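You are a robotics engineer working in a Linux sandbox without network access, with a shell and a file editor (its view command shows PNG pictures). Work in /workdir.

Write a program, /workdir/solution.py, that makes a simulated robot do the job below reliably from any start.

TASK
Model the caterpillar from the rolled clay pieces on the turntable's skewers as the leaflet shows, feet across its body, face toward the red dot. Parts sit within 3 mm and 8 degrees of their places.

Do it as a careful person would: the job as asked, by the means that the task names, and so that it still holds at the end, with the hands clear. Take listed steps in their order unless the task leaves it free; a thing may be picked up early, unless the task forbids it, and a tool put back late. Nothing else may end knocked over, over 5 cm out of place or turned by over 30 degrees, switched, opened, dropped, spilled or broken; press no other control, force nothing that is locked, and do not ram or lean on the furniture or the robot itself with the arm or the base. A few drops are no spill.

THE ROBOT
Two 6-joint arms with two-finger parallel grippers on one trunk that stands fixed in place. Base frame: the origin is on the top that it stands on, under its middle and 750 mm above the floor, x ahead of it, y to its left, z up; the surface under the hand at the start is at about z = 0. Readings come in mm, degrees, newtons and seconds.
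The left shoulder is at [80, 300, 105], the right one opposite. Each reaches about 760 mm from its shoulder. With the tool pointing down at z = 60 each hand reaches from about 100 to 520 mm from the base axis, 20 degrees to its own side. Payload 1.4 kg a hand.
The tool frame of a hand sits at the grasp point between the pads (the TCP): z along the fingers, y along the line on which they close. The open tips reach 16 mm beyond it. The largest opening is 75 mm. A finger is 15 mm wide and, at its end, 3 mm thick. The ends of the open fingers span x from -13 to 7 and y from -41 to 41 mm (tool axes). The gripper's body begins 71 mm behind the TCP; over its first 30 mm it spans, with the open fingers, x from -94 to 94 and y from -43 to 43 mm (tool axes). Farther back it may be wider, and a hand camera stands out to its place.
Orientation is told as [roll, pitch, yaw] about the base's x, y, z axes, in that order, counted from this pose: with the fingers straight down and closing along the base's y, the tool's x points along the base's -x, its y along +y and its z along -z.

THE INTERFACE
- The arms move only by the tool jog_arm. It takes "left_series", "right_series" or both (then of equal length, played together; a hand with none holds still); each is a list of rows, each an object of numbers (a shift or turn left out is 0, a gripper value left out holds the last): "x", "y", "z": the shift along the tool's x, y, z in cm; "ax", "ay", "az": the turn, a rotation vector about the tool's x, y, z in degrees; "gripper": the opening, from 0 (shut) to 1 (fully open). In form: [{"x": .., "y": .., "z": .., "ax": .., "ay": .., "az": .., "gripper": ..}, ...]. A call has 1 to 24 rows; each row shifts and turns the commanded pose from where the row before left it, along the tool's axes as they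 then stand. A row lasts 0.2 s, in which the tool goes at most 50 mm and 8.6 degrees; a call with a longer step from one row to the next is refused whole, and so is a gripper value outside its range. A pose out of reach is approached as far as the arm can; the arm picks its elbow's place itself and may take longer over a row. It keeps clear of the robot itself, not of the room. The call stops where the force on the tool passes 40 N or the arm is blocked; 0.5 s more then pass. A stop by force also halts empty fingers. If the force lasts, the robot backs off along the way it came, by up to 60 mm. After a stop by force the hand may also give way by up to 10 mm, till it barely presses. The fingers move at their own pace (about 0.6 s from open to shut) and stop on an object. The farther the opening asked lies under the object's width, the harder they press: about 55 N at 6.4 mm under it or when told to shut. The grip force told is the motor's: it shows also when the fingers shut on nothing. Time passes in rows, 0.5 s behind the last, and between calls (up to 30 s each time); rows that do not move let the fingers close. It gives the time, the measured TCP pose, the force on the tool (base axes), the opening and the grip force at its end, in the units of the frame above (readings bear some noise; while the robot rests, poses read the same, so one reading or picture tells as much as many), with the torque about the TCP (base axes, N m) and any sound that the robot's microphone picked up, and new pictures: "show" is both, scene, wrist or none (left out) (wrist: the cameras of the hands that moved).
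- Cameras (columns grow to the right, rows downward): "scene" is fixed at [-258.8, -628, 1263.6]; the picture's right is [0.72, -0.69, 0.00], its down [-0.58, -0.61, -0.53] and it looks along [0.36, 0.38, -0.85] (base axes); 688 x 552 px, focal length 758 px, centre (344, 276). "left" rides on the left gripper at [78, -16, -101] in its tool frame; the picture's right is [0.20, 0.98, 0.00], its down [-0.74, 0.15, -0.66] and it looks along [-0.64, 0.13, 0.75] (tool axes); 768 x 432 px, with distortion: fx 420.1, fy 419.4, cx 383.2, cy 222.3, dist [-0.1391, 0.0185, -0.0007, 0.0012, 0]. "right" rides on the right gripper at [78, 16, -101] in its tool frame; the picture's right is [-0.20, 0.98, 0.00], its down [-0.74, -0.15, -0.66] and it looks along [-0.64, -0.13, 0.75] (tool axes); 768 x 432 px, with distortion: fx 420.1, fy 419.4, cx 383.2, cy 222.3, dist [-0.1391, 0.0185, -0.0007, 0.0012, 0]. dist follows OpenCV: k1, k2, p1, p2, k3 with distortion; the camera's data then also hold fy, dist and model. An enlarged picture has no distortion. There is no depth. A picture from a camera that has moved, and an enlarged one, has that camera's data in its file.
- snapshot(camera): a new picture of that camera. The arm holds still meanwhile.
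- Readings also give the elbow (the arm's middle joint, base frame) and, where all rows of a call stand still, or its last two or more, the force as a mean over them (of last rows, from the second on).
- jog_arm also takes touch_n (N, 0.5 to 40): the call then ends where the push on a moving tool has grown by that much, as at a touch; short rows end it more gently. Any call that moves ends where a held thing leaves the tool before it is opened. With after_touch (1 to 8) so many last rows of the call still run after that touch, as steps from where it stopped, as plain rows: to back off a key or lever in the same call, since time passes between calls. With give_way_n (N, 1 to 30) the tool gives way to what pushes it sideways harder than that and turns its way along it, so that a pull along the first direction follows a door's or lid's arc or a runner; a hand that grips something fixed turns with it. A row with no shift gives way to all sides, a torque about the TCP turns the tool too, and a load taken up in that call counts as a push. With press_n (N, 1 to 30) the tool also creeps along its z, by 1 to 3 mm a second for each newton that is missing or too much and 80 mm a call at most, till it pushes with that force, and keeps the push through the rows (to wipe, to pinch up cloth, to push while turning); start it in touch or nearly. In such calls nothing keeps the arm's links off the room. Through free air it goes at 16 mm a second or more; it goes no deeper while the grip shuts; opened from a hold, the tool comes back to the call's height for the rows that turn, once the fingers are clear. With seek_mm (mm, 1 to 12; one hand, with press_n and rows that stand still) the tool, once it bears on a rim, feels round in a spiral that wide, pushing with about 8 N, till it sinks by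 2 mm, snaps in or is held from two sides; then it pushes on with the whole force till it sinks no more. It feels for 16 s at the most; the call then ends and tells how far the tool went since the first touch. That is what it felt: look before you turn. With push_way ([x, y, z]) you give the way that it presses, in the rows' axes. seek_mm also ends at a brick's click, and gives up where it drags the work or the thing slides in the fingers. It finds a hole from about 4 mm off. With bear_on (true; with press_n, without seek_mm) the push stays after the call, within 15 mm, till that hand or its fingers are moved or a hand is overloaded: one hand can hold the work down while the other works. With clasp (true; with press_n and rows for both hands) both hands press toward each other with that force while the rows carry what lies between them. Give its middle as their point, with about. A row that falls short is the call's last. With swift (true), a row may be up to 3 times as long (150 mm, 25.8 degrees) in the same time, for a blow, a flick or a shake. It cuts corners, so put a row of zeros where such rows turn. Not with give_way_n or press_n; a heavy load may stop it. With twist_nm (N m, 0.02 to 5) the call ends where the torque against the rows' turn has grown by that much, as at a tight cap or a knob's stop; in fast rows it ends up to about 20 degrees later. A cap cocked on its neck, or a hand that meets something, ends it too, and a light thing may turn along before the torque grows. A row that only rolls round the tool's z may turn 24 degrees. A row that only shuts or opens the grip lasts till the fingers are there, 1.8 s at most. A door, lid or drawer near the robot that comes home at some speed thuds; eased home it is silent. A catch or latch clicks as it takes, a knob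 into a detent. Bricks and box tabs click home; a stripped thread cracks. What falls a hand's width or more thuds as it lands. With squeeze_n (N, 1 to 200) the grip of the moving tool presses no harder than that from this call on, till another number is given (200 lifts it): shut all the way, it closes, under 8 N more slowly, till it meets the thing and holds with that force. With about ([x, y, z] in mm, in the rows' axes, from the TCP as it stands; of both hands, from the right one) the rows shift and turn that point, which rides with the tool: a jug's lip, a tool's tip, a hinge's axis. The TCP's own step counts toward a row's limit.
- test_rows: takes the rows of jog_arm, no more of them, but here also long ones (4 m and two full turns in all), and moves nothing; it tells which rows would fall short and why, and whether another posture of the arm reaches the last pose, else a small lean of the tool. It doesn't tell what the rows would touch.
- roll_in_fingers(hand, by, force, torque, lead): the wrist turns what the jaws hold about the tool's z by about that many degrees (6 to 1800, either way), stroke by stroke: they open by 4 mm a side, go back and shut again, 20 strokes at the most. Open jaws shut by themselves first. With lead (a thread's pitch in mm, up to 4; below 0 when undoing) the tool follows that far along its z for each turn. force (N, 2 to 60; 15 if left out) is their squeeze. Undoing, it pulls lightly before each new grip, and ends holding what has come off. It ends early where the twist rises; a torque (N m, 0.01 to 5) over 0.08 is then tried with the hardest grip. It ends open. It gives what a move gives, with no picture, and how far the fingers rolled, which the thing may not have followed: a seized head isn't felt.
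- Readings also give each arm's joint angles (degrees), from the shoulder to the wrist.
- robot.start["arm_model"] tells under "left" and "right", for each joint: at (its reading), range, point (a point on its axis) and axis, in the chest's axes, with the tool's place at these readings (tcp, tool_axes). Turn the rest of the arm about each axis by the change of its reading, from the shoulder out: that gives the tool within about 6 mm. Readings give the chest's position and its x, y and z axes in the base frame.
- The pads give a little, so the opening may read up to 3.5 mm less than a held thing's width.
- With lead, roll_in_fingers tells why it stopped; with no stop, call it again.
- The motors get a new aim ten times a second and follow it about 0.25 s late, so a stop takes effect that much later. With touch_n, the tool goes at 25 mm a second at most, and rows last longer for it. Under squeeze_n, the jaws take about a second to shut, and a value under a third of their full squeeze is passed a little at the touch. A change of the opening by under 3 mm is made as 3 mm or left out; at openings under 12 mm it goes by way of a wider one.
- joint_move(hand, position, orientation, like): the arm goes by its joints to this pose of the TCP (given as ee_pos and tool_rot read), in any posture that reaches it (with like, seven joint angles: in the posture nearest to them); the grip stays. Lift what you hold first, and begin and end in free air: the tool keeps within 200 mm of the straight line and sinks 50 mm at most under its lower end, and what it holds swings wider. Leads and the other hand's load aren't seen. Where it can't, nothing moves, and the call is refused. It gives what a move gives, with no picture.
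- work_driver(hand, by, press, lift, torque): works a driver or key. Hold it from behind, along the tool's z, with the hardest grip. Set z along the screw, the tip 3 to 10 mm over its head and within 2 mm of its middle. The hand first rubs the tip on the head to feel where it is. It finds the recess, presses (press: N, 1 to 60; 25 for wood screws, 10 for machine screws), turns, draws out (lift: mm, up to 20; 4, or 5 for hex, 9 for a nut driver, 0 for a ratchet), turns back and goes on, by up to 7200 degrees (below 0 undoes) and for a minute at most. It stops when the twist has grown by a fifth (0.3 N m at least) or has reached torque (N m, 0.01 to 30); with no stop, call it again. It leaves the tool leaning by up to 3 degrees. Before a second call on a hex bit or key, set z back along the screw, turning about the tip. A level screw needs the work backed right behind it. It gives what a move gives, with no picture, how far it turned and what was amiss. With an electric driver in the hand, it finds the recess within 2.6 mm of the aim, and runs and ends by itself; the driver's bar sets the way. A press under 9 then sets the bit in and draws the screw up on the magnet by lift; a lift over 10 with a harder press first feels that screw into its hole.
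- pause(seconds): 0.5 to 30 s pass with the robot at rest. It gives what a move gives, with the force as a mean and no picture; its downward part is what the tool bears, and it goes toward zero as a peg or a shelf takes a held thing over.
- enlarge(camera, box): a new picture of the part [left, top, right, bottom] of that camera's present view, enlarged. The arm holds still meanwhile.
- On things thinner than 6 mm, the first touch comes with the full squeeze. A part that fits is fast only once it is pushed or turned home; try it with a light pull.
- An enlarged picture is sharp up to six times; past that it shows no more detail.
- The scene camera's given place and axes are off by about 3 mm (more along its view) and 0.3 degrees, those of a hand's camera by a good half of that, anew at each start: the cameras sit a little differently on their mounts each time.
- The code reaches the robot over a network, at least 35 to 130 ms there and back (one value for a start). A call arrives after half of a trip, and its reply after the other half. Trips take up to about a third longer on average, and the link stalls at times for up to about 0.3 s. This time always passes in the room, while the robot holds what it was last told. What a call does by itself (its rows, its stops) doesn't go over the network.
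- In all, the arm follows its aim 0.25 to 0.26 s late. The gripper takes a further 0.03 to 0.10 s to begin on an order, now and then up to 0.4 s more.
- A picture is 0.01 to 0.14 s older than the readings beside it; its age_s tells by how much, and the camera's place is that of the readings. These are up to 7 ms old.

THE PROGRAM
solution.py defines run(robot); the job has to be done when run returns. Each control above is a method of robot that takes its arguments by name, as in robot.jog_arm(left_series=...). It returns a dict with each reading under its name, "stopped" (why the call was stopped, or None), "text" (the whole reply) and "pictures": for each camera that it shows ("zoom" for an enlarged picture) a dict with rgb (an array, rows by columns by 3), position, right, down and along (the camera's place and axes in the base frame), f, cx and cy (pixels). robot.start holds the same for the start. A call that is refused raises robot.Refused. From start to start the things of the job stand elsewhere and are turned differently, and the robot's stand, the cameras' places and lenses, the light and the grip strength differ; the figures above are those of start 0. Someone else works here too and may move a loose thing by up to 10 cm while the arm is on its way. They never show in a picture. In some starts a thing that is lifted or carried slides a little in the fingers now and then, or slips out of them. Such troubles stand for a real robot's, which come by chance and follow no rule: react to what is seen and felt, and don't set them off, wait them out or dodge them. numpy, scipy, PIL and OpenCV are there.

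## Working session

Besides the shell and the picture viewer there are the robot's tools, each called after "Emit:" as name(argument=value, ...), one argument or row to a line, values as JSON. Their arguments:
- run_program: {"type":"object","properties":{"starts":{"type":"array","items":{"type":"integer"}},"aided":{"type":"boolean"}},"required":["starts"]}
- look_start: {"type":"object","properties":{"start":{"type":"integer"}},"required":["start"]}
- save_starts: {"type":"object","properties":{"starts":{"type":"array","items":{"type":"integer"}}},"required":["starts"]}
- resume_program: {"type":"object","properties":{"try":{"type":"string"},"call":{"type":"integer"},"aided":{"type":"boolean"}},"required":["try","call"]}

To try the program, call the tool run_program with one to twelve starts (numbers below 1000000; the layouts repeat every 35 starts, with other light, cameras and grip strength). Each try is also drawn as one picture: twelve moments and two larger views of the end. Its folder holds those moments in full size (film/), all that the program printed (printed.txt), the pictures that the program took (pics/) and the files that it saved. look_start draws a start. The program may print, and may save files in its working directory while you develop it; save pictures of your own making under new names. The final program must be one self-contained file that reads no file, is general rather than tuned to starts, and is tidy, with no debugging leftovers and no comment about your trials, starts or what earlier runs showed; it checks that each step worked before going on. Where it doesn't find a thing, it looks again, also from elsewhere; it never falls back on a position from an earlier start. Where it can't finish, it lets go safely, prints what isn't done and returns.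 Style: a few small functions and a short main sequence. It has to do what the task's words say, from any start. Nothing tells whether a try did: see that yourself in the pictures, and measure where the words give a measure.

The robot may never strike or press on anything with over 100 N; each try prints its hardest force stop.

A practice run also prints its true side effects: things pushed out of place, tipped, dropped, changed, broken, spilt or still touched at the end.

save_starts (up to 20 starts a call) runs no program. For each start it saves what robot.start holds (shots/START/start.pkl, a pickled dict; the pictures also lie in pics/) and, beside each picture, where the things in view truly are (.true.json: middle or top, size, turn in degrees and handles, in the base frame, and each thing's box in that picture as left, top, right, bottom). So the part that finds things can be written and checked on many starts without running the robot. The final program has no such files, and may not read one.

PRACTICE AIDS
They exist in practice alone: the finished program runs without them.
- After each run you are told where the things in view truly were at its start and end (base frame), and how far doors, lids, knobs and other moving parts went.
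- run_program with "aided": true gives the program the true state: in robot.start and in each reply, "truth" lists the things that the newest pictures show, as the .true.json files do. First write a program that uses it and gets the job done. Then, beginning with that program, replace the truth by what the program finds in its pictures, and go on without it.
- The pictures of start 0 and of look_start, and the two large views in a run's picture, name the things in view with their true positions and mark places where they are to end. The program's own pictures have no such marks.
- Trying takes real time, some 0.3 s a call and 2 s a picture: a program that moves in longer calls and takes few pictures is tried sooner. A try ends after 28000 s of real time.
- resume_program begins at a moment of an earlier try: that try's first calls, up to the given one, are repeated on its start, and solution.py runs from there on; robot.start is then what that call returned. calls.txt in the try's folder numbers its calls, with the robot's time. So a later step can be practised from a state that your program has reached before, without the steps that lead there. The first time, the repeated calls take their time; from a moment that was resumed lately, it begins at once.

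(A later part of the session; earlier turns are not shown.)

```bash
cd /workdir && cat src/h_plan.py src/e_room.py
```

```text
# ---------------------------------------------------------------- choosing grips and ways

OPEN, APPROACH = 10, 45  # how much wider than a part the fingers open, and from how far they come at it
LIFT, HOVER = 28, 35  # how high a part is carried over the table, and over a skewer's tip
DETOUR = 25  # the cost of setting a part down to take it anew
FORK, RUN_UP, SHOVE = 6, 6, 22  # the opening for pushing a loose part, the gap at which that begins, and how far it goes
WIDE, PAST = 64, 1.4  # the opening for standing a feeler up, and how far past the vertical its knob is pushed
SWAY = [2.5, 1.5, 6, 6]  # how far a seated feeler may stray
# Where there is no room for a square pinch: shallow ones, and skewed ones in which the part rights itself.
SQUARE, MAKESHIFT = np.zeros((1, 6)), grid([0], [0], [-2.5], [-10, 0, 10], [0], [-12, 0, 12])


def raised(T, by):
    return pose(by * Z) @ T


def withdrawn(tools, by=APPROACH):
    return tools @ pose(-by * Z)


def pinching(kind, tools):
    """The tool poses that bring their origins between the fingertips, toward the edge that is lower."""
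    x = 1 - 3 * np.clip(2 * tools[..., 2, 0], -1, 1)
    return tools @ pose(-np.multiply.outer(x, X) - (16 - kind.tip_room) * Z)


def grip_widths(kind):
    """The width pinched at each of the grid's attitudes in a part's frame; infinite where the pads would not hold."""
    across = ATTITUDES[:, :, :1, :3, 1]
    if kind is FEELER:
        return np.broadcast_to(np.where(abs(across[..., 2]) < 0.6, 17, np.inf), ATTITUDES.shape[:3])
    widths = np.ceil(2 * abs(across @ kind.skin.T).max(-1))
    firm = abs(across[..., 2]) * widths / 2 < max(min(kind.foot, kind.beads[0, 3]) - 6, 0.1)
    if kind is FEET:
        firm = abs(across).max(-1) > 0.999
    if kind is HEAD:
        firm &= (abs(across @ unit(kind.circles[1:, :3]).T) < 0.9).all(-1)
    return np.broadcast_to(np.where(firm, widths, np.inf), ATTITUDES.shape[:3])


def way_costs(room, arm, stations, widths, but=()):
    """How awkward it is to pass through some tool poses with the fingers opened round these widths."""
    widths = np.broadcast_to(widths, stations[0].shape[:-2])
    costs = np.where(np.isfinite(widths), 0, np.inf)
    for tools in stations:
        for width in np.unique(widths[np.isfinite(costs)]):
            chosen = np.isfinite(costs) & (widths == width)
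            costs[chosen] = np.maximum(costs[chosen], room.costs(arm, tools[chosen], width + OPEN, (3, 8), but))
    return costs


def sight_costs(arm, kind, grips):
    """How badly the camera sees a part at these poses in the tool; of a feeler, the tip has to show."""
    eye = arm.mount()[:3, 3]
    off = angle(apply(inv(grips), eye), Z) - 38
    if kind is not FEELER:
        return (off / 14) ** 2
    tips = apply(grips, -kind.foot * Z).reshape(-1, 3)
    hidden = np.any([shape.hides(eye, tips, 2.6) for shape in hand_shapes(15.5)], 0)
    return (off / 9) ** 2 + 10 * hidden.reshape(off.shape)


def seating_costs(room, arm, seat, tools, widths):
    """For the tool poses at a seat: their costs, and how far short of it the part is best let go."""
    sight = sight_costs(arm, seat.kind, inv(tools) @ room.turntable @ seat.pose)
    widths = np.where(sight < 10, widths, np.inf)
    above = way_costs(room, arm, [raised(tools, seat.depth + HOVER), raised(tools, seat.depth)], widths)
    widths, heights = np.where(np.isfinite(above), widths, np.inf), np.minimum([2, 9, 18], seat.depth / 2)
    costs = np.array([way_costs(room, arm, [raised(tools, h), withdrawn(raised(tools, h))], widths) + h / 2
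                      for h in heights])
    return np.maximum(above, costs.min(0)) + sight, heights[costs.argmin(0)]


def onward_costs(room, seat):
    """For each arm and each grip of the grid, the cost of bringing the part to its seat in that grip."""
    kind, onward = seat.kind, {}
    for arm in room.arms:
        tools = room.turntable @ seat.pose @ pinching(kind, ATTITUDES)
        costs = seating_costs(room, arm, seat, tools, grip_widths(kind))[0]
        spins = 360 // kind.period
        costs = np.tile(costs.reshape(spins, -1, *costs.shape[1:]).min(0), (spins, 1, 1))
        onward[arm] = np.mean([np.minimum(np.roll(costs, slip, -1), costs + 12) for slip in (-1, 0, 1)], 0)
    return onward


def any_grip(arms):
    return dict.fromkeys(arms, np.zeros(ATTITUDES.shape[:3]))


def with_detour(onward):
    """A grip that cannot seat the part still serves to set it down more upright, or within the other arm's reach."""
    detours = DETOUR + (angle(ATTITUDES[..., :3, 2], -Z) - 40).clip(min=0) / 5 + 50 * (SLANTS[:, None] == 90)
    return {arm: np.minimum(costs, detours) for arm, costs in onward.items()}


def grasp_costs(room, part, onward, pinches=SQUARE):
    """The tool poses that take a part, and for each arm their costs."""
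    pinches = pinches[:, None, None, None]
    tools = pinching(part.kind, part.pose @ ATTITUDES @ twist(pinches))
    stations, widths = [withdrawn(tools), tools, raised(tools, APPROACH)], grip_widths(part.kind)
    return tools, np.array([costs + way_costs(room, arm, stations, np.where(np.isfinite(costs), widths, np.inf), [part])
                            + abs(pinches) @ [0, 0, 1.5, 0.3, 0, 0.3] + (arm is not room.busy)
                            for arm, costs in onward.items()])


def best_grasp(room, part, onward):
    """The arm, tool pose and pinched width of the best way to take a part; the fingers are opened for it."""
    for pinches in SQUARE, MAKESHIFT:
        tools, costs = grasp_costs(room, part, onward, pinches)
        costs += DICE.uniform(0, 0.5, costs.shape)
        for _ in range(60):
            best = np.unravel_index(costs.argmin(), costs.shape)
            if np.isinf(costs[best]):
                break
            arm, tool, width = list(onward)[best[0]], tools[best[1:]], grip_widths(part.kind)[best[2:]]
            room.take_turn(arm)
            if abs(arm.width() - width - OPEN) > 2:
                arm.grip(width + OPEN)
            if arm.reaches([withdrawn(tool), tool, raised(tool, APPROACH)]):
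                return arm, tool, width
            costs[best[0]] += 100 / (gap(tools, tool)[1] + 0.01)
    raise Crowded(f'no way to take the {part.kind.name}')


def best_seating(room, arm, seat):
    """The tool pose at which the load would sit on its seat and the height to let go at, or None."""
    tools = room.turntable @ seat.pose @ turn(Z, np.arange(0, 360, seat.kind.period)) @ inv(arm.load.pose)
    costs, heights = seating_costs(room, arm, seat, tools, arm.width())
    return (tools[costs.argmin()], heights[costs.argmin()]) if costs.min() < DETOUR + 10 else None


def best_rest(room, arm, onward):
    """The tool pose for setting the load down on a free bit of the board, where it is then best taken again."""
    room.take_turn(arm)
    kind, beads = arm.load.kind, np.vstack([room.beads(arm), [*room.turntable[:3, 3], 118]])
    spots = apply(room.board, grid(np.arange(-115, 116, 10), np.arange(-350, 351, 10), [BOARD_TOP]))
    free = (norm(spots[:, None] - beads[:, :3]) - beads[:, 3]).min(1)
    taker = min(onward, key=lambda other: onward[other].min())
    far = np.max([norm(spots - other.base()[:3, 3]) for other in (arm, taker)], 0)
    costs = np.where(free > kind.radius + 12, (90 - free.clip(max=90)) / 10 + (far - 400).clip(min=0) / 25, np.inf)
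    chosen = DICE.choice(np.argsort(costs)[:150], 4000)
    attitudes = DICE.choice(ATTITUDES[:, abs(SLANTS) <= 30][:, :, abs(PITCHES) <= 60].reshape(-1, 4, 4), 4000)
    poses = pose(axes=(attitudes @ arm.load.pose)[:, :3, :3])
    tips = carry(poses @ inv(arm.load.pose), hand_corners(arm.width() + OPEN)[:12])
    heights, tilts = np.maximum(kind.height(poses), -tips[..., 2].min(1)), angle(poses[:, :3, 2], Z)
    poses[:, :3, 3] = spots[chosen] + np.outer(heights + 0.7, Z)
    tools = poses @ inv(arm.load.pose)
    rolls = (kind is BOBBLE) & (tilts > 33) & (abs(tilts - 55) > 3) & (abs(tilts - 77) > 3)  # elsewhere it lies still
    costs = (costs[chosen] + 2 * heights - kind.height(poses) + tilts / 5 + 10 * rolls
             + way_costs(room, arm, [tools, withdrawn(tools), raised(tools, APPROACH)], arm.width()))
    lying = {i: Part(kind, settled(room, kind, poses[i])) for i in np.argsort(costs)[:20] if np.isfinite(costs[i])}
    costs = {i: costs[i] + min(grasp_costs(room, part, onward)[1].min(), DETOUR + 10) for i, part in lying.items()}
    for tool in tools[sorted(costs, key=costs.get)]:
        if arm.reaches([raised(tool, APPROACH), tool, withdrawn(tool)]):
            return tool
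    raise OutOfReach(f'no free place to set the {kind.name} down')


def best_shove(room, part):
    """The arm, tool pose and direction for pushing a part with the fingertips to where it is better taken."""
    kind, place, beads, cleared, options = part.kind, part.pose[:3, 3], part.beads(), copy(room), []
    cleared.loose = [other for other in room.loose if other is not part]
    leans = ATTITUDES[TURNS % 90 == 0][:, abs(SLANTS) <= 30][:, :, abs(PITCHES) <= 50].reshape(-1, 4, 4)
    heights = room.floor(place) + np.array([5, BOARD_TOP + 2.5])
    for yaw in TURNS[::2]:
        way = turn(Z, yaw)[:3, 0]
        x, y, _ = place - way * ((beads[:, 3] + (place - beads[:, :3]) @ way).max() + FORK + RUN_UP)
        tips = grid([x], [y], heights[heights < max(place[2] + kind.beads[0, 3] - 3, heights[0] + 1)])
        tools = (pose(tips)[:, None] @ turn(Z, yaw) @ leans @ pose((-1, 0, -16))).reshape(-1, 4, 4)
        pushing = [pose(share * (RUN_UP + SHOVE) * way) @ tools for share in (0.5, 1)]
        moved = [Part(kind, pose(share * SHOVE * way) @ part.pose) for share in (0.5, 1)]
        after = sum(min(grasp_costs(cleared, there, any_grip(room.arms))[1].min(), DETOUR) for there in moved)
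        after += norm(place + SHOVE * way - room.board[:3, 3]) / 20 + DICE.uniform(0, 1)
        for arm in room.arms:
            costs = after + (angle(tools[:, :3, 2], -Z) / 40) ** 2 + np.maximum(
                way_costs(room, arm, [tools, raised(tools, APPROACH)], FORK - OPEN),
                way_costs(cleared, arm, pushing, FORK - OPEN))
            options += [(costs[i], arm, tools[i], way) for i in np.argsort(costs)[:5] if np.isfinite(costs[i])]
    for _, arm, tool, way in sorted(options, key=lambda option: option[0]):
        room.take_turn(arm)
        if arm.reaches([raised(tool, APPROACH), tool, pose((RUN_UP + SHOVE) * way) @ tool]):
            return arm, tool, way
    raise Crowded(f'no way to push the {kind.name}')


def best_nudge(room, part, lean):
    """The arm, tool pose and direction for pushing a feeler's knob back with one pad, across the head or along it."""
    ways = np.vstack([room.turntable[:3, :2].T, -room.turntable[:3, :2].T])
    way, knob = ways[(ways @ lean).argmin()], part.pose[:3, 3]
    behind = [p for p in room.built_parts() if p.kind is FEELER and (knob - p.pose[:3, 3]) @ way > 15]
    spare = min([2.5] + [(knob - p.pose[:3, 3]) @ way / 2 - 10.2 for p in behind])  # the finger goes between the knobs
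    tools = pose(knob - spare * way, room.turntable[:3, :3]) @ ATTITUDES.reshape(-1, 4, 4)
    facing = tools[:, :3, 1] @ way
    tools = (tools @ pose(np.outer(np.sign(facing) * (WIDE / 2 - 8.4), Y) - 10.5 * Z))[abs(facing) > 0.8]
    stations = [withdrawn(tools), tools, pose(8 * way) @ tools]
    pads, fingers = tools[:, :3, 1], tools[:, :3, 2]
    askew = 50 * abs(pads @ np.cross(Z, way)) + 20 * (pads @ Z) ** 2 + (angle(fingers, -Z) / 60) ** 2
    costs = np.array([way_costs(room, arm, stations, WIDE - OPEN, [part] + behind) + askew + 2 * (arm is not room.busy)
                      for arm in room.arms])
    arm, best = np.unravel_index(costs.argmin(), costs.shape)
    if np.isinf(costs[arm, best]):
        raise Crowded('no way to stand the feeler up')
    return room.arms[arm], tools[best], way


def settled(room, kind, T):
    """A seen pose with what must hold for a part at rest; a spin that makes no odds brings its y axis level."""
    if kind is COLLAR and T[2, 2] < 0:
        T = T @ turn(X, 180)
    spin, tilt = np.degrees(np.arctan2(T[2, 1], T[2, 0])), angle(T[:3, 2], Z)
    T = T @ turn(Z, spin)
    if tilt < 6:
        T = T @ turn(Y, tilt)
    if kind is FEELER and 50 < tilt < 120 and np.ptp(room.floor(carry(T, kind.beads)[:, :3])) == 0:
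        T = T @ turn(Y, tilt - 81)
    if kind.period > 15:
        T = T @ turn(Z, -spin)
    floors = np.array([0, BOARD_TOP, TURNTABLE_TOP]) - (T[2, 3] - kind.height(T))
    sink = floors[abs(floors).argmin()]
    return raised(T, sink * (abs(sink) < 3.5))


# ---------------------------------------------------------------- what stands where, and moving among it

# The grid of tool attitudes from which views and grips are chosen.
TURNS = np.arange(0, 360, 15)
SLANTS = np.array([-45, -30, -16, -8, 0, 8, 16, 30, 45, 90])
PITCHES = np.arange(-180, 180, 10)
ATTITUDES = turn(Z, TURNS)[:, None, None] @ turn(X, SLANTS)[:, None] @ turn(Y, PITCHES) @ DOWN


def arm_beads(links):
    return np.concatenate([carry(links[2], chain((40, 0, 50), (245, 0, 60), 42, 5)),
                           carry(links[3], chain((0, 0, -74), (85, 0, -74), 36, 3))], -2)


def shoulder_beads(links):
    return np.concatenate([carry(links[0], chain((0, 0, -80), (10, 0, 0), 56, 3)),
                           carry(links[1], chain((0, 0, 60), (0, 0, 240), 40, 5))], -2)


def bead_gaps(a, b):
    return np.min([(norm(bead[:, None, :3] - b[..., :3]) - b[..., 3]).min(1) - bead[:, 3]
                   for bead in a.swapaxes(0, 1)], 0)


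def overlook(arm, yaw=70):
    """A high posture that looks down on the table; at this yaw it is out of the other arm's way."""
    side = 1 if arm.side == 'left' else -1
    return np.clip([yaw * side, 0, 65, 84, -30 * side, 110 * side], *arm.limits(4))


class Room:
    """What is known of the table and the work so far. One arm is busy at a time, while the other stands aside."""

    def __init__(self, robot):
        self.arms = [Arm(robot, side) for side in BASES]
        self.turntable = self.board = self.leaflet = self.busy = None
        self.loose, self.unseen = [], []  # parts that lie about, and places that no picture has shown well
        self.misses = []  # places from which a part failed to come up
        self.built = {}  # the seats that are filled, and how their parts stand on the turntable
        self.doubted, self.fixes = [], []  # the seats to be inspected, and those whose parts were found askew
        self.true = {}  # whether a seat's part sat true when it was last seen

    def solids(self):
        mast = pose(np.mean([arm.base()[:3, 3] for arm in self.arms], 0) - [60, 0, 105])
        standing = [(TURNTABLE_SOLID, self.turntable), (BOARD_SOLID, self.board), (LEAFLET_SOLID, self.leaflet),
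                    (WALL_SOLID, self.leaflet), *[(solid, mast) for solid in MAST_SOLIDS]]
        return [(solid, T) for solid, T in standing if T is not None]

    def floor(self, points):
        on_board = (abs(apply(inv(self.board), points)[..., :2]) < [160, 400]).all(-1)
        return np.where(norm(points[..., :2] - self.turntable[:2, 3]) < 112, TURNTABLE_TOP, BOARD_TOP * on_board)

    def model(self):
        """The shapes of the turntable with what is built on it."""
        return TURNTABLE + [Shape(apply(seat.pose, shape.points), 2.5)
                            for seat in self.built for shape in seat.kind.solids]

    def built_parts(self, but=()):
        parts = [Part(seat.kind, self.turntable @ T) for seat, T in self.built.items()]
        return [part for part in parts if all(gap(part.pose, other.pose)[0] > 8 for other in but)]

    def beads(self, arm, but=()):
        other = self.arms[arm is self.arms[0]]
        links = link_poses(other.base(), overlook(other))
        beads = [arm_beads(links), shoulder_beads(links), carry(links[-1] @ TOOL, HAND_BEADS)]
        beads += [carry(T, b) for T, b in [(self.board, HOLDER_BEADS), (self.turntable, SKEWER_BEADS)] if T is not None]
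        return np.vstack(beads + [part.beads() for part in self.loose + self.built_parts(but) if part not in but])

    def in_sight(self, eye, points):
        """Which points neither the furniture, the model nor the robot hides."""
        beads = np.vstack([shoulder_beads(link_poses(arm.base(), arm.joints())) for arm in self.arms]
                          + [part.beads() for part in self.built_parts()])
        rays = unit(points - eye)[:, None]
        along = (rays * (beads[:, :3] - eye)).sum(-1).clip(0, norm(points - eye)[:, None])
        hidden = [solid.hides(apply(inv(T), eye), apply(inv(T), points), -1) for solid, T in self.solids()]
        return ~np.any(hidden, 0) & (norm(eye + rays * along[..., None] - beads[:, :3]) > beads[:, 3]).all(1)

    def sees(self, picture, points):
        return picture.shows(points) & self.in_sight(picture.pose[:3, 3], points)

    def clearances(self, arm, q, width, but=(), load=None):
        """For each posture, the room left toward the large solids and toward the small things."""
        links = link_poses(arm.base(), q)
        tools, beads = links[-1] @ TOOL, self.beads(arm, but)
        hand = carry(tools, HAND_BEADS if load is None else np.vstack([HAND_BEADS, load.beads()]))
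        limbs = np.concatenate([hand, arm_beads(links)], 1) + [0, 0, 0, 6]
        points = np.concatenate([limbs, carry(tools, hand_corners(width))], 1)
        solids = self.solids() + [(PLATE_GUARD, other.base()) for other in self.arms]
        large = np.min([points[..., 2]] + [solid.distance(apply(inv(T), points[..., :3])) for solid, T in solids], 0)
        ahead = (inv(links[0]) @ links[4])[:, 0, 3] - 35  # the wrist must not pass over the arm's own base
        large = np.min([(large - points[..., 3]).min(1), bead_gaps(hand, shoulder_beads(links)) - 10, ahead], 0)
        seen = apply(inv(tools), beads[:, :3])
        small = (np.min([shape.distance(seen) for shape in hand_shapes(width)], 0) - beads[:, 3]).min(1)
        return large, np.minimum(small, bead_gaps(limbs, beads))

    def costs(self, arm, tools, width, wanted, but=(), load=None):
        """How awkward the tool poses are: infinite out of reach or where anything is touched."""
        q = backward(arm.base(), tools)
        room = arm.room(q)
        costs, fine = np.full(room.shape, np.inf), (room > 2) & (tools[..., 2, 2] < 0.1)
        if fine.any():
            batches = np.array_split(q[fine], fine.sum() // 1000 + 1)
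            left = np.hstack([self.clearances(arm, batch, width, but, load) for batch in batches])
            left = left / np.reshape(wanted, (-1, 1))
            tight = np.where(left > 0.1, 10 * (1 - left.clip(max=1)) ** 2, np.inf).sum(0)
            costs[fine] = tight + (1 - room[fine].clip(max=12) / 12) ** 2 * 3 + (1 - q[fine, 2].clip(max=50) / 50) * 6
        return costs

    def take_turn(self, arm):
        if self.busy not in (arm, None):
            self.travel(self.busy, overlook(self.busy))
        self.busy = arm

    def way(self, arm, goal):
        """A short way to joint angles that keeps well clear, also of the joints' ends."""
        start, count = arm.joints(), 120
        shares = DICE.uniform([0.1, 0.6], [0.4, 0.9], (count, 2))[..., None]
        lifts = DICE.uniform([-8, -45, -30, -15, 0, 0], [8, 0, 20, 15, 0, 0], (count, 2, 6))
        vias = start + (goal - start) * shares + lifts * np.linspace(0, 1.2, count)[:, None, None]
        vias = vias.clip(*arm.limits(min(2 + abs(goal - start).max() / 12, 8)))
        paths = np.concatenate([np.linspace(start, vias[:, 0], 10, False),
                                np.linspace(vias[:, 0], vias[:, 1], 24, False),
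                                np.linspace(vias[:, 1], goal, 10)]).swapaxes(0, 1)
        for paths in (paths[:1], paths):
            left = np.min(self.clearances(arm, paths.reshape(-1, 6), arm.width(), load=arm.load), 0)
            left = left.reshape(len(paths), -1)
            if left.min() > 45:
                break
        tools = forward(arm.base(), paths)
        lengths, rates = np.add(*gap(tools[:, :-1], tools[:, 1:])), 1 + 60 * (1 - left[:, 1:].clip(max=45) / 45) ** 3
        best = np.argmin((lengths * rates).sum(1) + 3000 * (left[:, 1:].min(1) < 3))
        if left[best].min() < min(0, left[best, 0] - 1):
            raise OutOfReach(f'no free way for the {arm.side} arm')
        return paths[best]

    def travel(self, arm, goal):
        self.take_turn(arm)
        with suppress(OutOfReach):
            return arm.follow(self.way(arm, goal), 25 if arm.load else 35)
        arm.follow(self.way(arm, goal), 20)

    def low_way(self, arm, goal):
        """A way to joint angles that keeps the load near the table, so that it does not fall far if it slips."""
        chord = (forward(arm.base(), goal) - arm.tool())[:3, 3]
        direct = forward(arm.base(), np.linspace(arm.joints(), goal, 12 + int(norm(chord) / 25)))
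        asides, heights = grid(np.arange(-100, 101, 25), np.arange(30, 260, 12)).T
        offsets = np.outer(asides, unit(np.cross(Z, chord))) + np.outer(heights, Z)
        tools = pose(direct[1:-1, None, :3, 3] * [1, 1, 0] + offsets, direct[1:-1, None, :3, :3])
        rates = heights / 25 + 2 * self.costs(arm, tools, arm.width(), 28, load=arm.load)
        ways, totals = direct[None, :1], np.zeros(1)
        for stations, rate in zip([*tools, direct[-1:]], [*rates, [1]]):
            steps = norm(stations[:, None, :3, 3] - ways[:, -1, :3, 3]) + 2
            totals = totals + np.where(steps < 45, steps * np.c_[rate], np.inf)
            ways, totals = np.concatenate([ways[totals.argmin(1)], stations[:, None]], 1), totals.min(1)
        if np.isinf(totals[0]):
            raise OutOfReach(f'no low way for the {arm.side} arm')
        path = backward(arm.base(), ways[0])
        path[1:-1] = (path[:-2] + path[1:-1] + path[2:]) / 3
        return path

    def bring(self, arm, tool):
        goal = backward(arm.base(), tool)
        with suppress(OutOfReach):
            return arm.follow(self.low_way(arm, goal), 25)
        self.travel(arm, goal)

    def viewpoints(self, arm, point, distance, direction=Z):
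        """Joint angles that show a point from that far, with their costs; best seen from the direction."""
        tools = ATTITUDES[:, SLANTS < 90][:, :, abs(PITCHES) <= 60].reshape(-1, 4, 4)
        eyes = tools @ arm.mount()
        rays = eyes[:, :3, :3] @ CLEAR_RAY
        tools = pose(point - distance * rays - eyes[:, :3, 3]) @ tools
        q = backward(arm.base(), tools)
        blocked = ~self.in_sight(point, point - distance * rays)
        costs = self.costs(arm, tools, arm.width(), 45, load=arm.load) + 30 * blocked
        return q, costs + (angle(-rays, direction) / 13) ** 2 + abs(q - arm.joints()).max(1) / 60

    def view(self, point, distances, direction=Z):
        """Bring the camera that is best placed for it to one of the distances from a point; gives its arm."""
        options = [(costs.min() + rank + 3 * (arm is not self.busy), arm, q[costs.argmin()])
                   for arm in self.arms for rank, distance in enumerate(distances)
                   for q, costs in [self.viewpoints(arm, point, distance, direction)]]
        cost, arm, q = min(options, key=lambda option: option[0])
        if np.isinf(cost):
            raise OutOfReach(f'no view of {point.round()}')
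        self.travel(arm, q)
        return arm
```

```bash
cd /workdir && cat src/i_task.py
```

```text
# ---------------------------------------------------------------- the steps

def is_sure(kind, fit):
    """Whether a fit tells which way the part lies."""
    tilt_error = np.sqrt(np.diag(np.linalg.inv(fit.certainty)))[3:5].max()
    return kind is FEELER or fit.marks > (kind is HEAD) and tilt_error < 5


def examine(room, part):
    """Look closely at a sighted part, from more sides till it is sure which way it lies. None if it is not there."""
    kind, found = part.kind, []
    for bearing, slant in zip(DICE.uniform(0, 360) + np.array([0, 90, 210, 330]), (8, 55, 55, 55)):
        place = part.pose[:3, 3]
        arm = room.view(place, (200, 250, 320), apply(turn(Z, bearing) @ turn(Y, slant), Z))
        notice(room, arm.look())
        nearby = {norm(p.pose[:3, 3] - place): p for p in room.loose if p.kind is kind}
        part = nearby[min(nearby)] if min(nearby, default=np.inf) < 25 else part
        fit = recognise(arm.look(part.pose[:3, 3], kind.radius + 10), kind, pose(part.pose[:3, 3]), [4, 8, 100, 100])
        threaded = norm(apply(room.turntable, SKEWERS)[:, :2] - fit.pose[:2, 3]).min() < 5
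        if fit.quality > 0.55 and not threaded:
            found.append(Part(kind, settled(room, kind, fit.pose), 1 if is_sure(kind, fit) else 0.9))
        if found[-1].examined() if found else fit.quality < 0.4:
            break
    if kind is BOBBLE and len(found) > 2 and all(angle(p.pose[:3, 2], Z) < 15 for p in found):
        found = [Part(kind, pose(found[0].pose[:3, 3]))]  # its flat shows from no side, so it stands on it
    found = sorted(found, key=lambda p: (-p.score, p.pose[2, 2]))[:1]
    room.loose = best_parts(room, found + [other for other in room.loose if other is not part])
    return found[0] if found else None


def find(room, kind):
    """Examine the likeliest sighting of a kind; failing that, survey anew and then search the hidden places."""
    for attempt in range(60):
        sightings = [part for part in room.loose if part.kind is kind]
        part = sightings and examine(room, max(sightings, key=lambda part: part.score + DICE.uniform(0, 0.1)))
        if part:
            return part
        if attempt == 0:
            survey(room)
        elif len(room.unseen):
            search(room)
        else:
            break
    raise Trouble(f'no {kind.name} is to be seen')


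def look_again(room, arm, part, spread):
    """The pose of a part that should be near where it was; None if it is not."""
    picture = arm.look(part.pose[:3, 3], part.kind.radius + 10)
    for other in room.built_parts([part]):
        picture = picture.behind(other.kind.solids, other.pose)
    fit = recognise(picture, part.kind, part.pose, spread)
    return fit.pose if fit.quality > 0.5 else None


def ease(arm, goal, within=1):
    """Go gently to a pose near things; True if the tool got there, or touched only just short of it."""
    with suppress(Stopped):
        arm.straight(goal, within, touch_n=10)
    return gap(arm.tool(), goal)[0] < 4


def approach(room, part, onward):
    """Bring open fingers before a part and see that it lies as planned; gives the arm, its goal and the width."""
    kind = part.kind
    for slack in (8, 16, 24):
        arm, tool, width = best_grasp(room, part, onward)
        room.travel(arm, backward(arm.base(), withdrawn(tool)))
        planned, seen = part.pose, look_again(room, arm, part, [3, 2, 25, 25] if kind is FEELER else [3, 2, 8, 8])
        if seen is None:
            break
        part.pose = seen if kind is not FEELER else settled(room, kind, seen)
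        if gap(seen, planned)[0] < 6 and (kind.difference(part.pose, planned) < slack or not part.examined()):
            return arm, pose(seen[:3, 3] - planned[:3, 3]) @ tool, width
    raise Trouble(f'the {kind.name} does not lie as it did')


def grasp(room, part, onward):
    """Close the fingers on a part and check its width between them; gives the arm."""
    arm, tool, width = approach(room, part, onward)
    arm.straight(withdrawn(tool, 20), 2)
    if ease(arm, tool):
        arm.grip(0)
        if abs(arm.width() + 1.5 - width) < 4:
            arm.load = Part(part.kind, inv(arm.tool()) @ part.pose)
            arm.load.pose[1, 3] = 0
            return arm
    release(arm, width)
    raise Trouble(f'the fingers missed the {part.kind.name}')


def release(arm, width):
    arm.load = None
    arm.grip(width + OPEN)
    arm.straight(withdrawn(arm.tool()))


def measure_load(room, arm):
    """See how the part sits in the fingers; gives by how much that has changed."""
    kind, before = arm.load.kind, arm.load.pose
    seen = look_again(room, arm, Part(kind, arm.tool() @ before), [3, 3, 12, 12]) if arm.holds() else None
    if seen is None:
        raise Trouble(f'the {kind.name} has slipped')
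    arm.load.pose = inv(arm.tool()) @ seen
    aside = np.clip(arm.load.pose[1, 3], -1, 1)  # it lies midway between the pads, so this is the camera's error
    arm.errors[16:19] -= 0.3 * aside * arm.given_mount[1, :3]
    return gap(arm.load.pose, before)[0], kind.difference(arm.load.pose, before)


def set_down(room, arm, onward):
    tool = best_rest(room, arm, onward)
    room.bring(arm, raised(tool, LIFT))
    ease(arm, tool)
    room.loose.append(Part(arm.load.kind, pose((arm.tool() @ arm.load.pose)[:3, 3]), 0.9))
    release(arm, arm.width())


def take_up(room, part, onward):
    if sum(norm(place - part.pose[:3, 3]) < 12 for place in room.misses) > 1:
        raise Crowded(f'the {part.kind.name} does not come up from where it lies')
    room.misses.append(part.pose[:3, 3])
    arm = grasp(room, part, onward)
    room.loose = [other for other in room.loose if other is not part]
    arm.straight(raised(arm.tool(), LIFT))
    measure_load(room, arm)
    room.misses.pop()
    return arm


def move_aside(room, part):
    set_down(room, take_up(room, part, any_grip(room.arms)), any_grip(room.arms))


def shove(room, part):
    arm, start, way = best_shove(room, part)
    arm.grip(FORK)
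    room.travel(arm, backward(arm.base(), raised(start, APPROACH)))
    seen = look_again(room, arm, part, [3, 2, 25, 25])
    if seen is not None:
        start = pose((seen - part.pose)[:3, 3]) @ start
    arm.straight(raised(start, 20), 2)
    ease(arm, start, 0.8)
    ease(arm, pose((RUN_UP + SHOVE) * way) @ arm.tool(), np.inf)
    arm.straight(pose(APPROACH * Z - RUN_UP * way) @ arm.tool())
    part.pose, part.score = pose(SHOVE * way) @ part.pose, 0.9


def make_room(room, part):
    """For a part that cannot be taken as it lies: move it in any grip if it is round, or push it, or move a neighbour."""
    if len(part.kind.beads) == 1:
        part.pose, part.score = pose(part.pose[:3, 3]), 0.9
        with suppress(Crowded):
            return move_aside(room, part)
    room.misses = []
    with suppress(Crowded):
        return shove(room, part)
    near = [other for other in room.loose if other is not part and gap(other.pose, part.pose)[0] < 100]
    other = near and examine(room, min(near, key=lambda other: gap(other.pose, part.pose)[0] + DICE.uniform(0, 30)))
    if other:
        with suppress(Crowded):
            move_aside(room, other)


def fetch(room, seat):
    """Take up a part in a grip that can seat it, setting it down and taking it anew till it is so."""
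    for _ in range(8):
        part, onward = find(room, seat.kind), onward_costs(room, seat)
        try:
            arm = take_up(room, part, with_detour(onward))
        except Crowded:
            make_room(room, part)
            continue
        if part.examined() and best_seating(room, arm, seat):
            return arm
        set_down(room, arm, onward)
    raise Trouble(f'no grip serves to seat the {seat.kind.name}')


def sight_turntable(room, arm):
    """Where the turntable stands as this camera sees it from here."""
    picture, model = arm.look(), room.model()
    fit = max((Fit([picture], model, room.turntable, [2.5, 0.6], (10, 6, 4, 3), start)
               for start in (room.turntable, slide(picture, model, room.turntable, 16))), key=lambda fit: fit.score)
    if fit.quality < 0.5:
        raise Trouble('the turntable is not where it was')
    return fit.pose


def sight_seat(room, arm, seat):
    """The seat's pose as the camera sees it from here: a feeler goes by the head, all else by the turntable."""
    if seat.kind is not FEELER:
        return sight_turntable(room, arm) @ seat.pose
    turntable = room.turntable
    with suppress(Trouble):
        turntable = sight_turntable(room, arm)
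    head = turntable @ HEAD_SEAT.pose
    picture = arm.look(head[:3, 3], 36)
    for other in set(SEATS[-2:]) & set(room.built):
        picture = picture.behind(FEELER.solids, turntable @ room.built[other])
    if arm.load:
        picture = picture.behind(FEELER.solids, arm.tool() @ arm.load.pose)
    fit = recognise(picture, HEAD, head, [1.5, 1.5, 2, 5])
    if fit.quality < 0.5:
        raise Trouble('the head cannot be made out')
    return pose((fit.pose @ inv(HEAD_SEAT.pose) @ seat.pose)[:3, 3], turntable[:3, :3])


def tool_for(arm, goal):
    """The tool pose that brings the load to a goal with the least turn."""
    period = arm.load.kind.period
    tools = goal @ turn(Z, np.arange(0, 360, period if period > 15 else 1)) @ inv(arm.load.pose)
    return tools[gap(tools, arm.tool())[1].argmin()]


def thread_on(room, arm, seat):
    """Line the load up over its seat, see that it threads on, lower it and let go."""
    seating = best_seating(room, arm, seat)
    if not seating:
        raise Trouble(f'the {seat.kind.name} cannot be seated in this grip')
    tool, height = seating
    room.bring(arm, raised(tool, seat.depth + HOVER))
    for _ in range(1 if seat.kind is BOBBLE else 4):  # a bobble may turn in the fingers unseen
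        measure_load(room, arm)
        goal = sight_seat(room, arm, seat)
        arm.straight(raised(tool_for(arm, goal), seat.depth + (18 if seat.kind is FEELER else 8)), 1.5)
        measure_load(room, arm)
        tool, entered = tool_for(arm, goal), max(seat.depth - 8, height)
        arm.straight(raised(tool, seat.depth + 3), 0.7)
        if ease(arm, raised(tool, entered), 1.5) and np.less(measure_load(room, arm), (3, 10)).all():
            for above in np.linspace(entered, height, 2 + int(seat.depth / 20))[1:]:
                ease(arm, raised(tool, above), 0.9 if seat.kind is FEELER else 2)
            room.built[seat] = seat.pose
            return release(arm, arm.width())
        arm.straight(raised(tool, seat.depth + HOVER))
    raise Trouble(f'the {seat.kind.name} does not thread on')


def sight_seated(room, arm, seat):
    """The pose of a seat's part, or None. Of a feeler only the knob counts, which can only sway sideways."""
    goal = sight_seat(room, arm, seat)
    seen = look_again(room, arm, Part(seat.kind, goal), SWAY if seat.kind is FEELER else [1, 4, 4, 30])
    if seen is None or norm((seen - goal)[:2, 3]) > 8 or angle(seen[:3, 2], Z) > 25:
        return None
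    if seat.kind is FEELER:
        ray = (seen - arm.eye())[:3, 3]
        seen = pose(seen[:3, 3] - ray * (seen - goal)[2, 3] / ray[2], goal[:3, :3])
    return room.turntable @ seat.pose @ inv(goal) @ seen


def inspect(room, seat):
    """The part that is on a seat, if any, and whether it sits true."""
    kind, place = seat.kind, room.turntable @ seat.pose
    arm = room.view(place[:3, 3], (200, 250, 320), (3 if kind is FEELER else 1.2) * Z - room.turntable[:3, 1])
    seen = sight_seated(room, arm, seat)
    if seen is None:
        return None, False
    if kind is FEELER:
        return Part(kind, seen), gap(seen, place)[0] < 3 + room.fixes.count(seat) / 35
    return Part(kind, seen), (seen - place)[2, 3] < 2.5 and (kind.period == 15 or kind.difference(seen, place) < 5)


def straighten(room, seat, part):
    """Take hold of a part on its seat, and turn or press it home."""
    goal, widths = room.turntable @ seat.pose, grip_widths(seat.kind)
    tools = goal @ pinching(seat.kind, ATTITUDES)
    arm = grasp(room, part, {arm: way_costs(room, arm, [tools], widths, [part]).clip(max=DETOUR) for arm in room.arms})
    try:
        measure_load(room, arm)
        goal[:2, 3] = (arm.tool() @ arm.load.pose)[:2, 3]
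        ease(arm, raised(tool_for(arm, goal), 0.5), 0.8)
    finally:
        release(arm, arm.width())


def nudge(room, seat, part):
    """Push a leaning feeler a little past the vertical, which brings its tip to the middle of the hole. It is not
    gripped, so that the loose head and the other feeler are not shaken."""
    lean = (part.pose - room.turntable @ seat.pose)[:3, 3]
    arm, start, way = best_nudge(room, part, lean)
    arm.grip(WIDE)
    room.travel(arm, backward(arm.base(), withdrawn(start)))
    arm.straight(withdrawn(start, 12), 1)
    knob = before = look_again(room, arm, part, SWAY)
    if before is None:
        raise Trouble('the feeler is not where it was')
    start = pose((before - part.pose)[:3, 3]) @ start
    ease(arm, start, 1.5)
    for _ in range(20):
        knob = look_again(room, arm, Part(FEELER, knob), SWAY)
        left = 0 if knob is None else PAST - (lean + (knob - before)[:3, 3]) @ way
        if left <= 0 or gap(arm.tool(), start)[0] > norm(lean) + 8:
            break
        arm.shift(min(0.5 + 0.3 * left, 1.8) * way)
    arm.straight(pose(-3 * way) @ arm.tool(), 1.5)
    arm.straight(withdrawn(arm.tool()))


def doubt(room, seat, within=65):
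    """Have a seat inspected next, and then those so near it whose parts can turn or lean."""
    near = [other for other in room.built
            if other.kind in (FEET, HEAD, FEELER) and gap(other.pose, seat.pose)[0] < within]
    room.doubted = list(dict.fromkeys([seat] + near + room.doubted))


def put_on(room, seat):
    thread_on(room, fetch(room, seat), seat)
    doubt(room, seat)


def verify(room, seat):
    """Note whether a seat's part is on it, and set it right if need be. A part once seen on a skewer stays there."""
    covered = seat.kind is FEET and SEATS[SEATS.index(seat) + 4] in room.built
    part, true = (None, False) if covered else inspect(room, seat)
    room.doubted.remove(seat)
    if part:
        room.built[seat], room.true[seat] = inv(room.turntable) @ part.pose, true
    elif seat not in room.true or seat.kind is FEELER:
        room.built.pop(seat, None)
    if part and not true and room.fixes.count(seat) < 30:
        room.fixes.append(seat)
        doubt(room, seat)
        (nudge if seat.kind is FEELER else straighten)(room, seat, part)


def back_off(arm):
    """Rise straight up, as far as the arm can, to above the skewers."""
    for height in (240, 200, 160, 120, 80):
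        with suppress(Trouble):
            return arm.straight(raised(arm.tool(), max(height - arm.tool()[2, 3], 10)))


def recover(room):
    """Get clear, find out what has moved, and empty the hand."""
    back_off(room.busy)
    for arm in room.arms:
        if arm.load:
            arm.grip(0)
            arm.load = arm.load if arm.holds() else None
    survey(room)
    for arm in room.arms:
        if arm.load:
            set_down(room, arm, any_grip([arm]))


def prepare(room):
    """Calibrate both arms on the turntable and survey the table; begin anew if things move meanwhile."""
    for _ in range(5):
        try:
            room.turntable = None
            for arm in room.arms:
                room.travel(arm, overlook(arm))
            for arm in room.arms:
                calibrate(room, arm)
            if not room.arms[0].learn(find_turntable(room, room.arms[0]), room.turntable):
                raise Trouble('the turntable was moved')
            survey(room)
            return True
        except Trouble as trouble:
            print(f'{trouble}; looking again')
    return False


def build(room):
    """Put on the parts in their order and inspect them; after any trouble, look round and go on."""
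    troubles, upset = [], False
    for _ in range(400):
        todo = room.doubted + [seat for seat in SEATS if seat not in room.built]
        if not todo or troubles.count(len(room.built)) > 9:
            return
        try:
            if upset:
                recover(room)
            upset = False
            (verify if room.doubted else put_on)(room, todo[0])
        except Trouble as trouble:
            print(f'{trouble}; looking again')
            doubt(room, todo[0], np.inf)
            troubles.append(len(room.built))
            upset = True


def withdraw(room):
    """Set down what a hand still holds, and lift the hands clear."""
    for _ in range(3):
        with suppress(Trouble):
            if any(arm.load for arm in room.arms):
                recover(room)
            return room.travel(room.busy, overlook(room.busy))


def report(room):
    missing = [seat.kind.name for seat in SEATS if seat not in room.built]
    askew = [seat.kind.name for seat in room.built if not room.true.get(seat)]
    if missing or askew:
        print(f'Not done. Missing: {missing}. Not seen to sit true: {askew}.')
    else:
        print('The caterpillar is done.')


def run(robot):
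    room = Room(robot)
    if prepare(room):
        build(room)
    withdraw(room)
    report(room)
```

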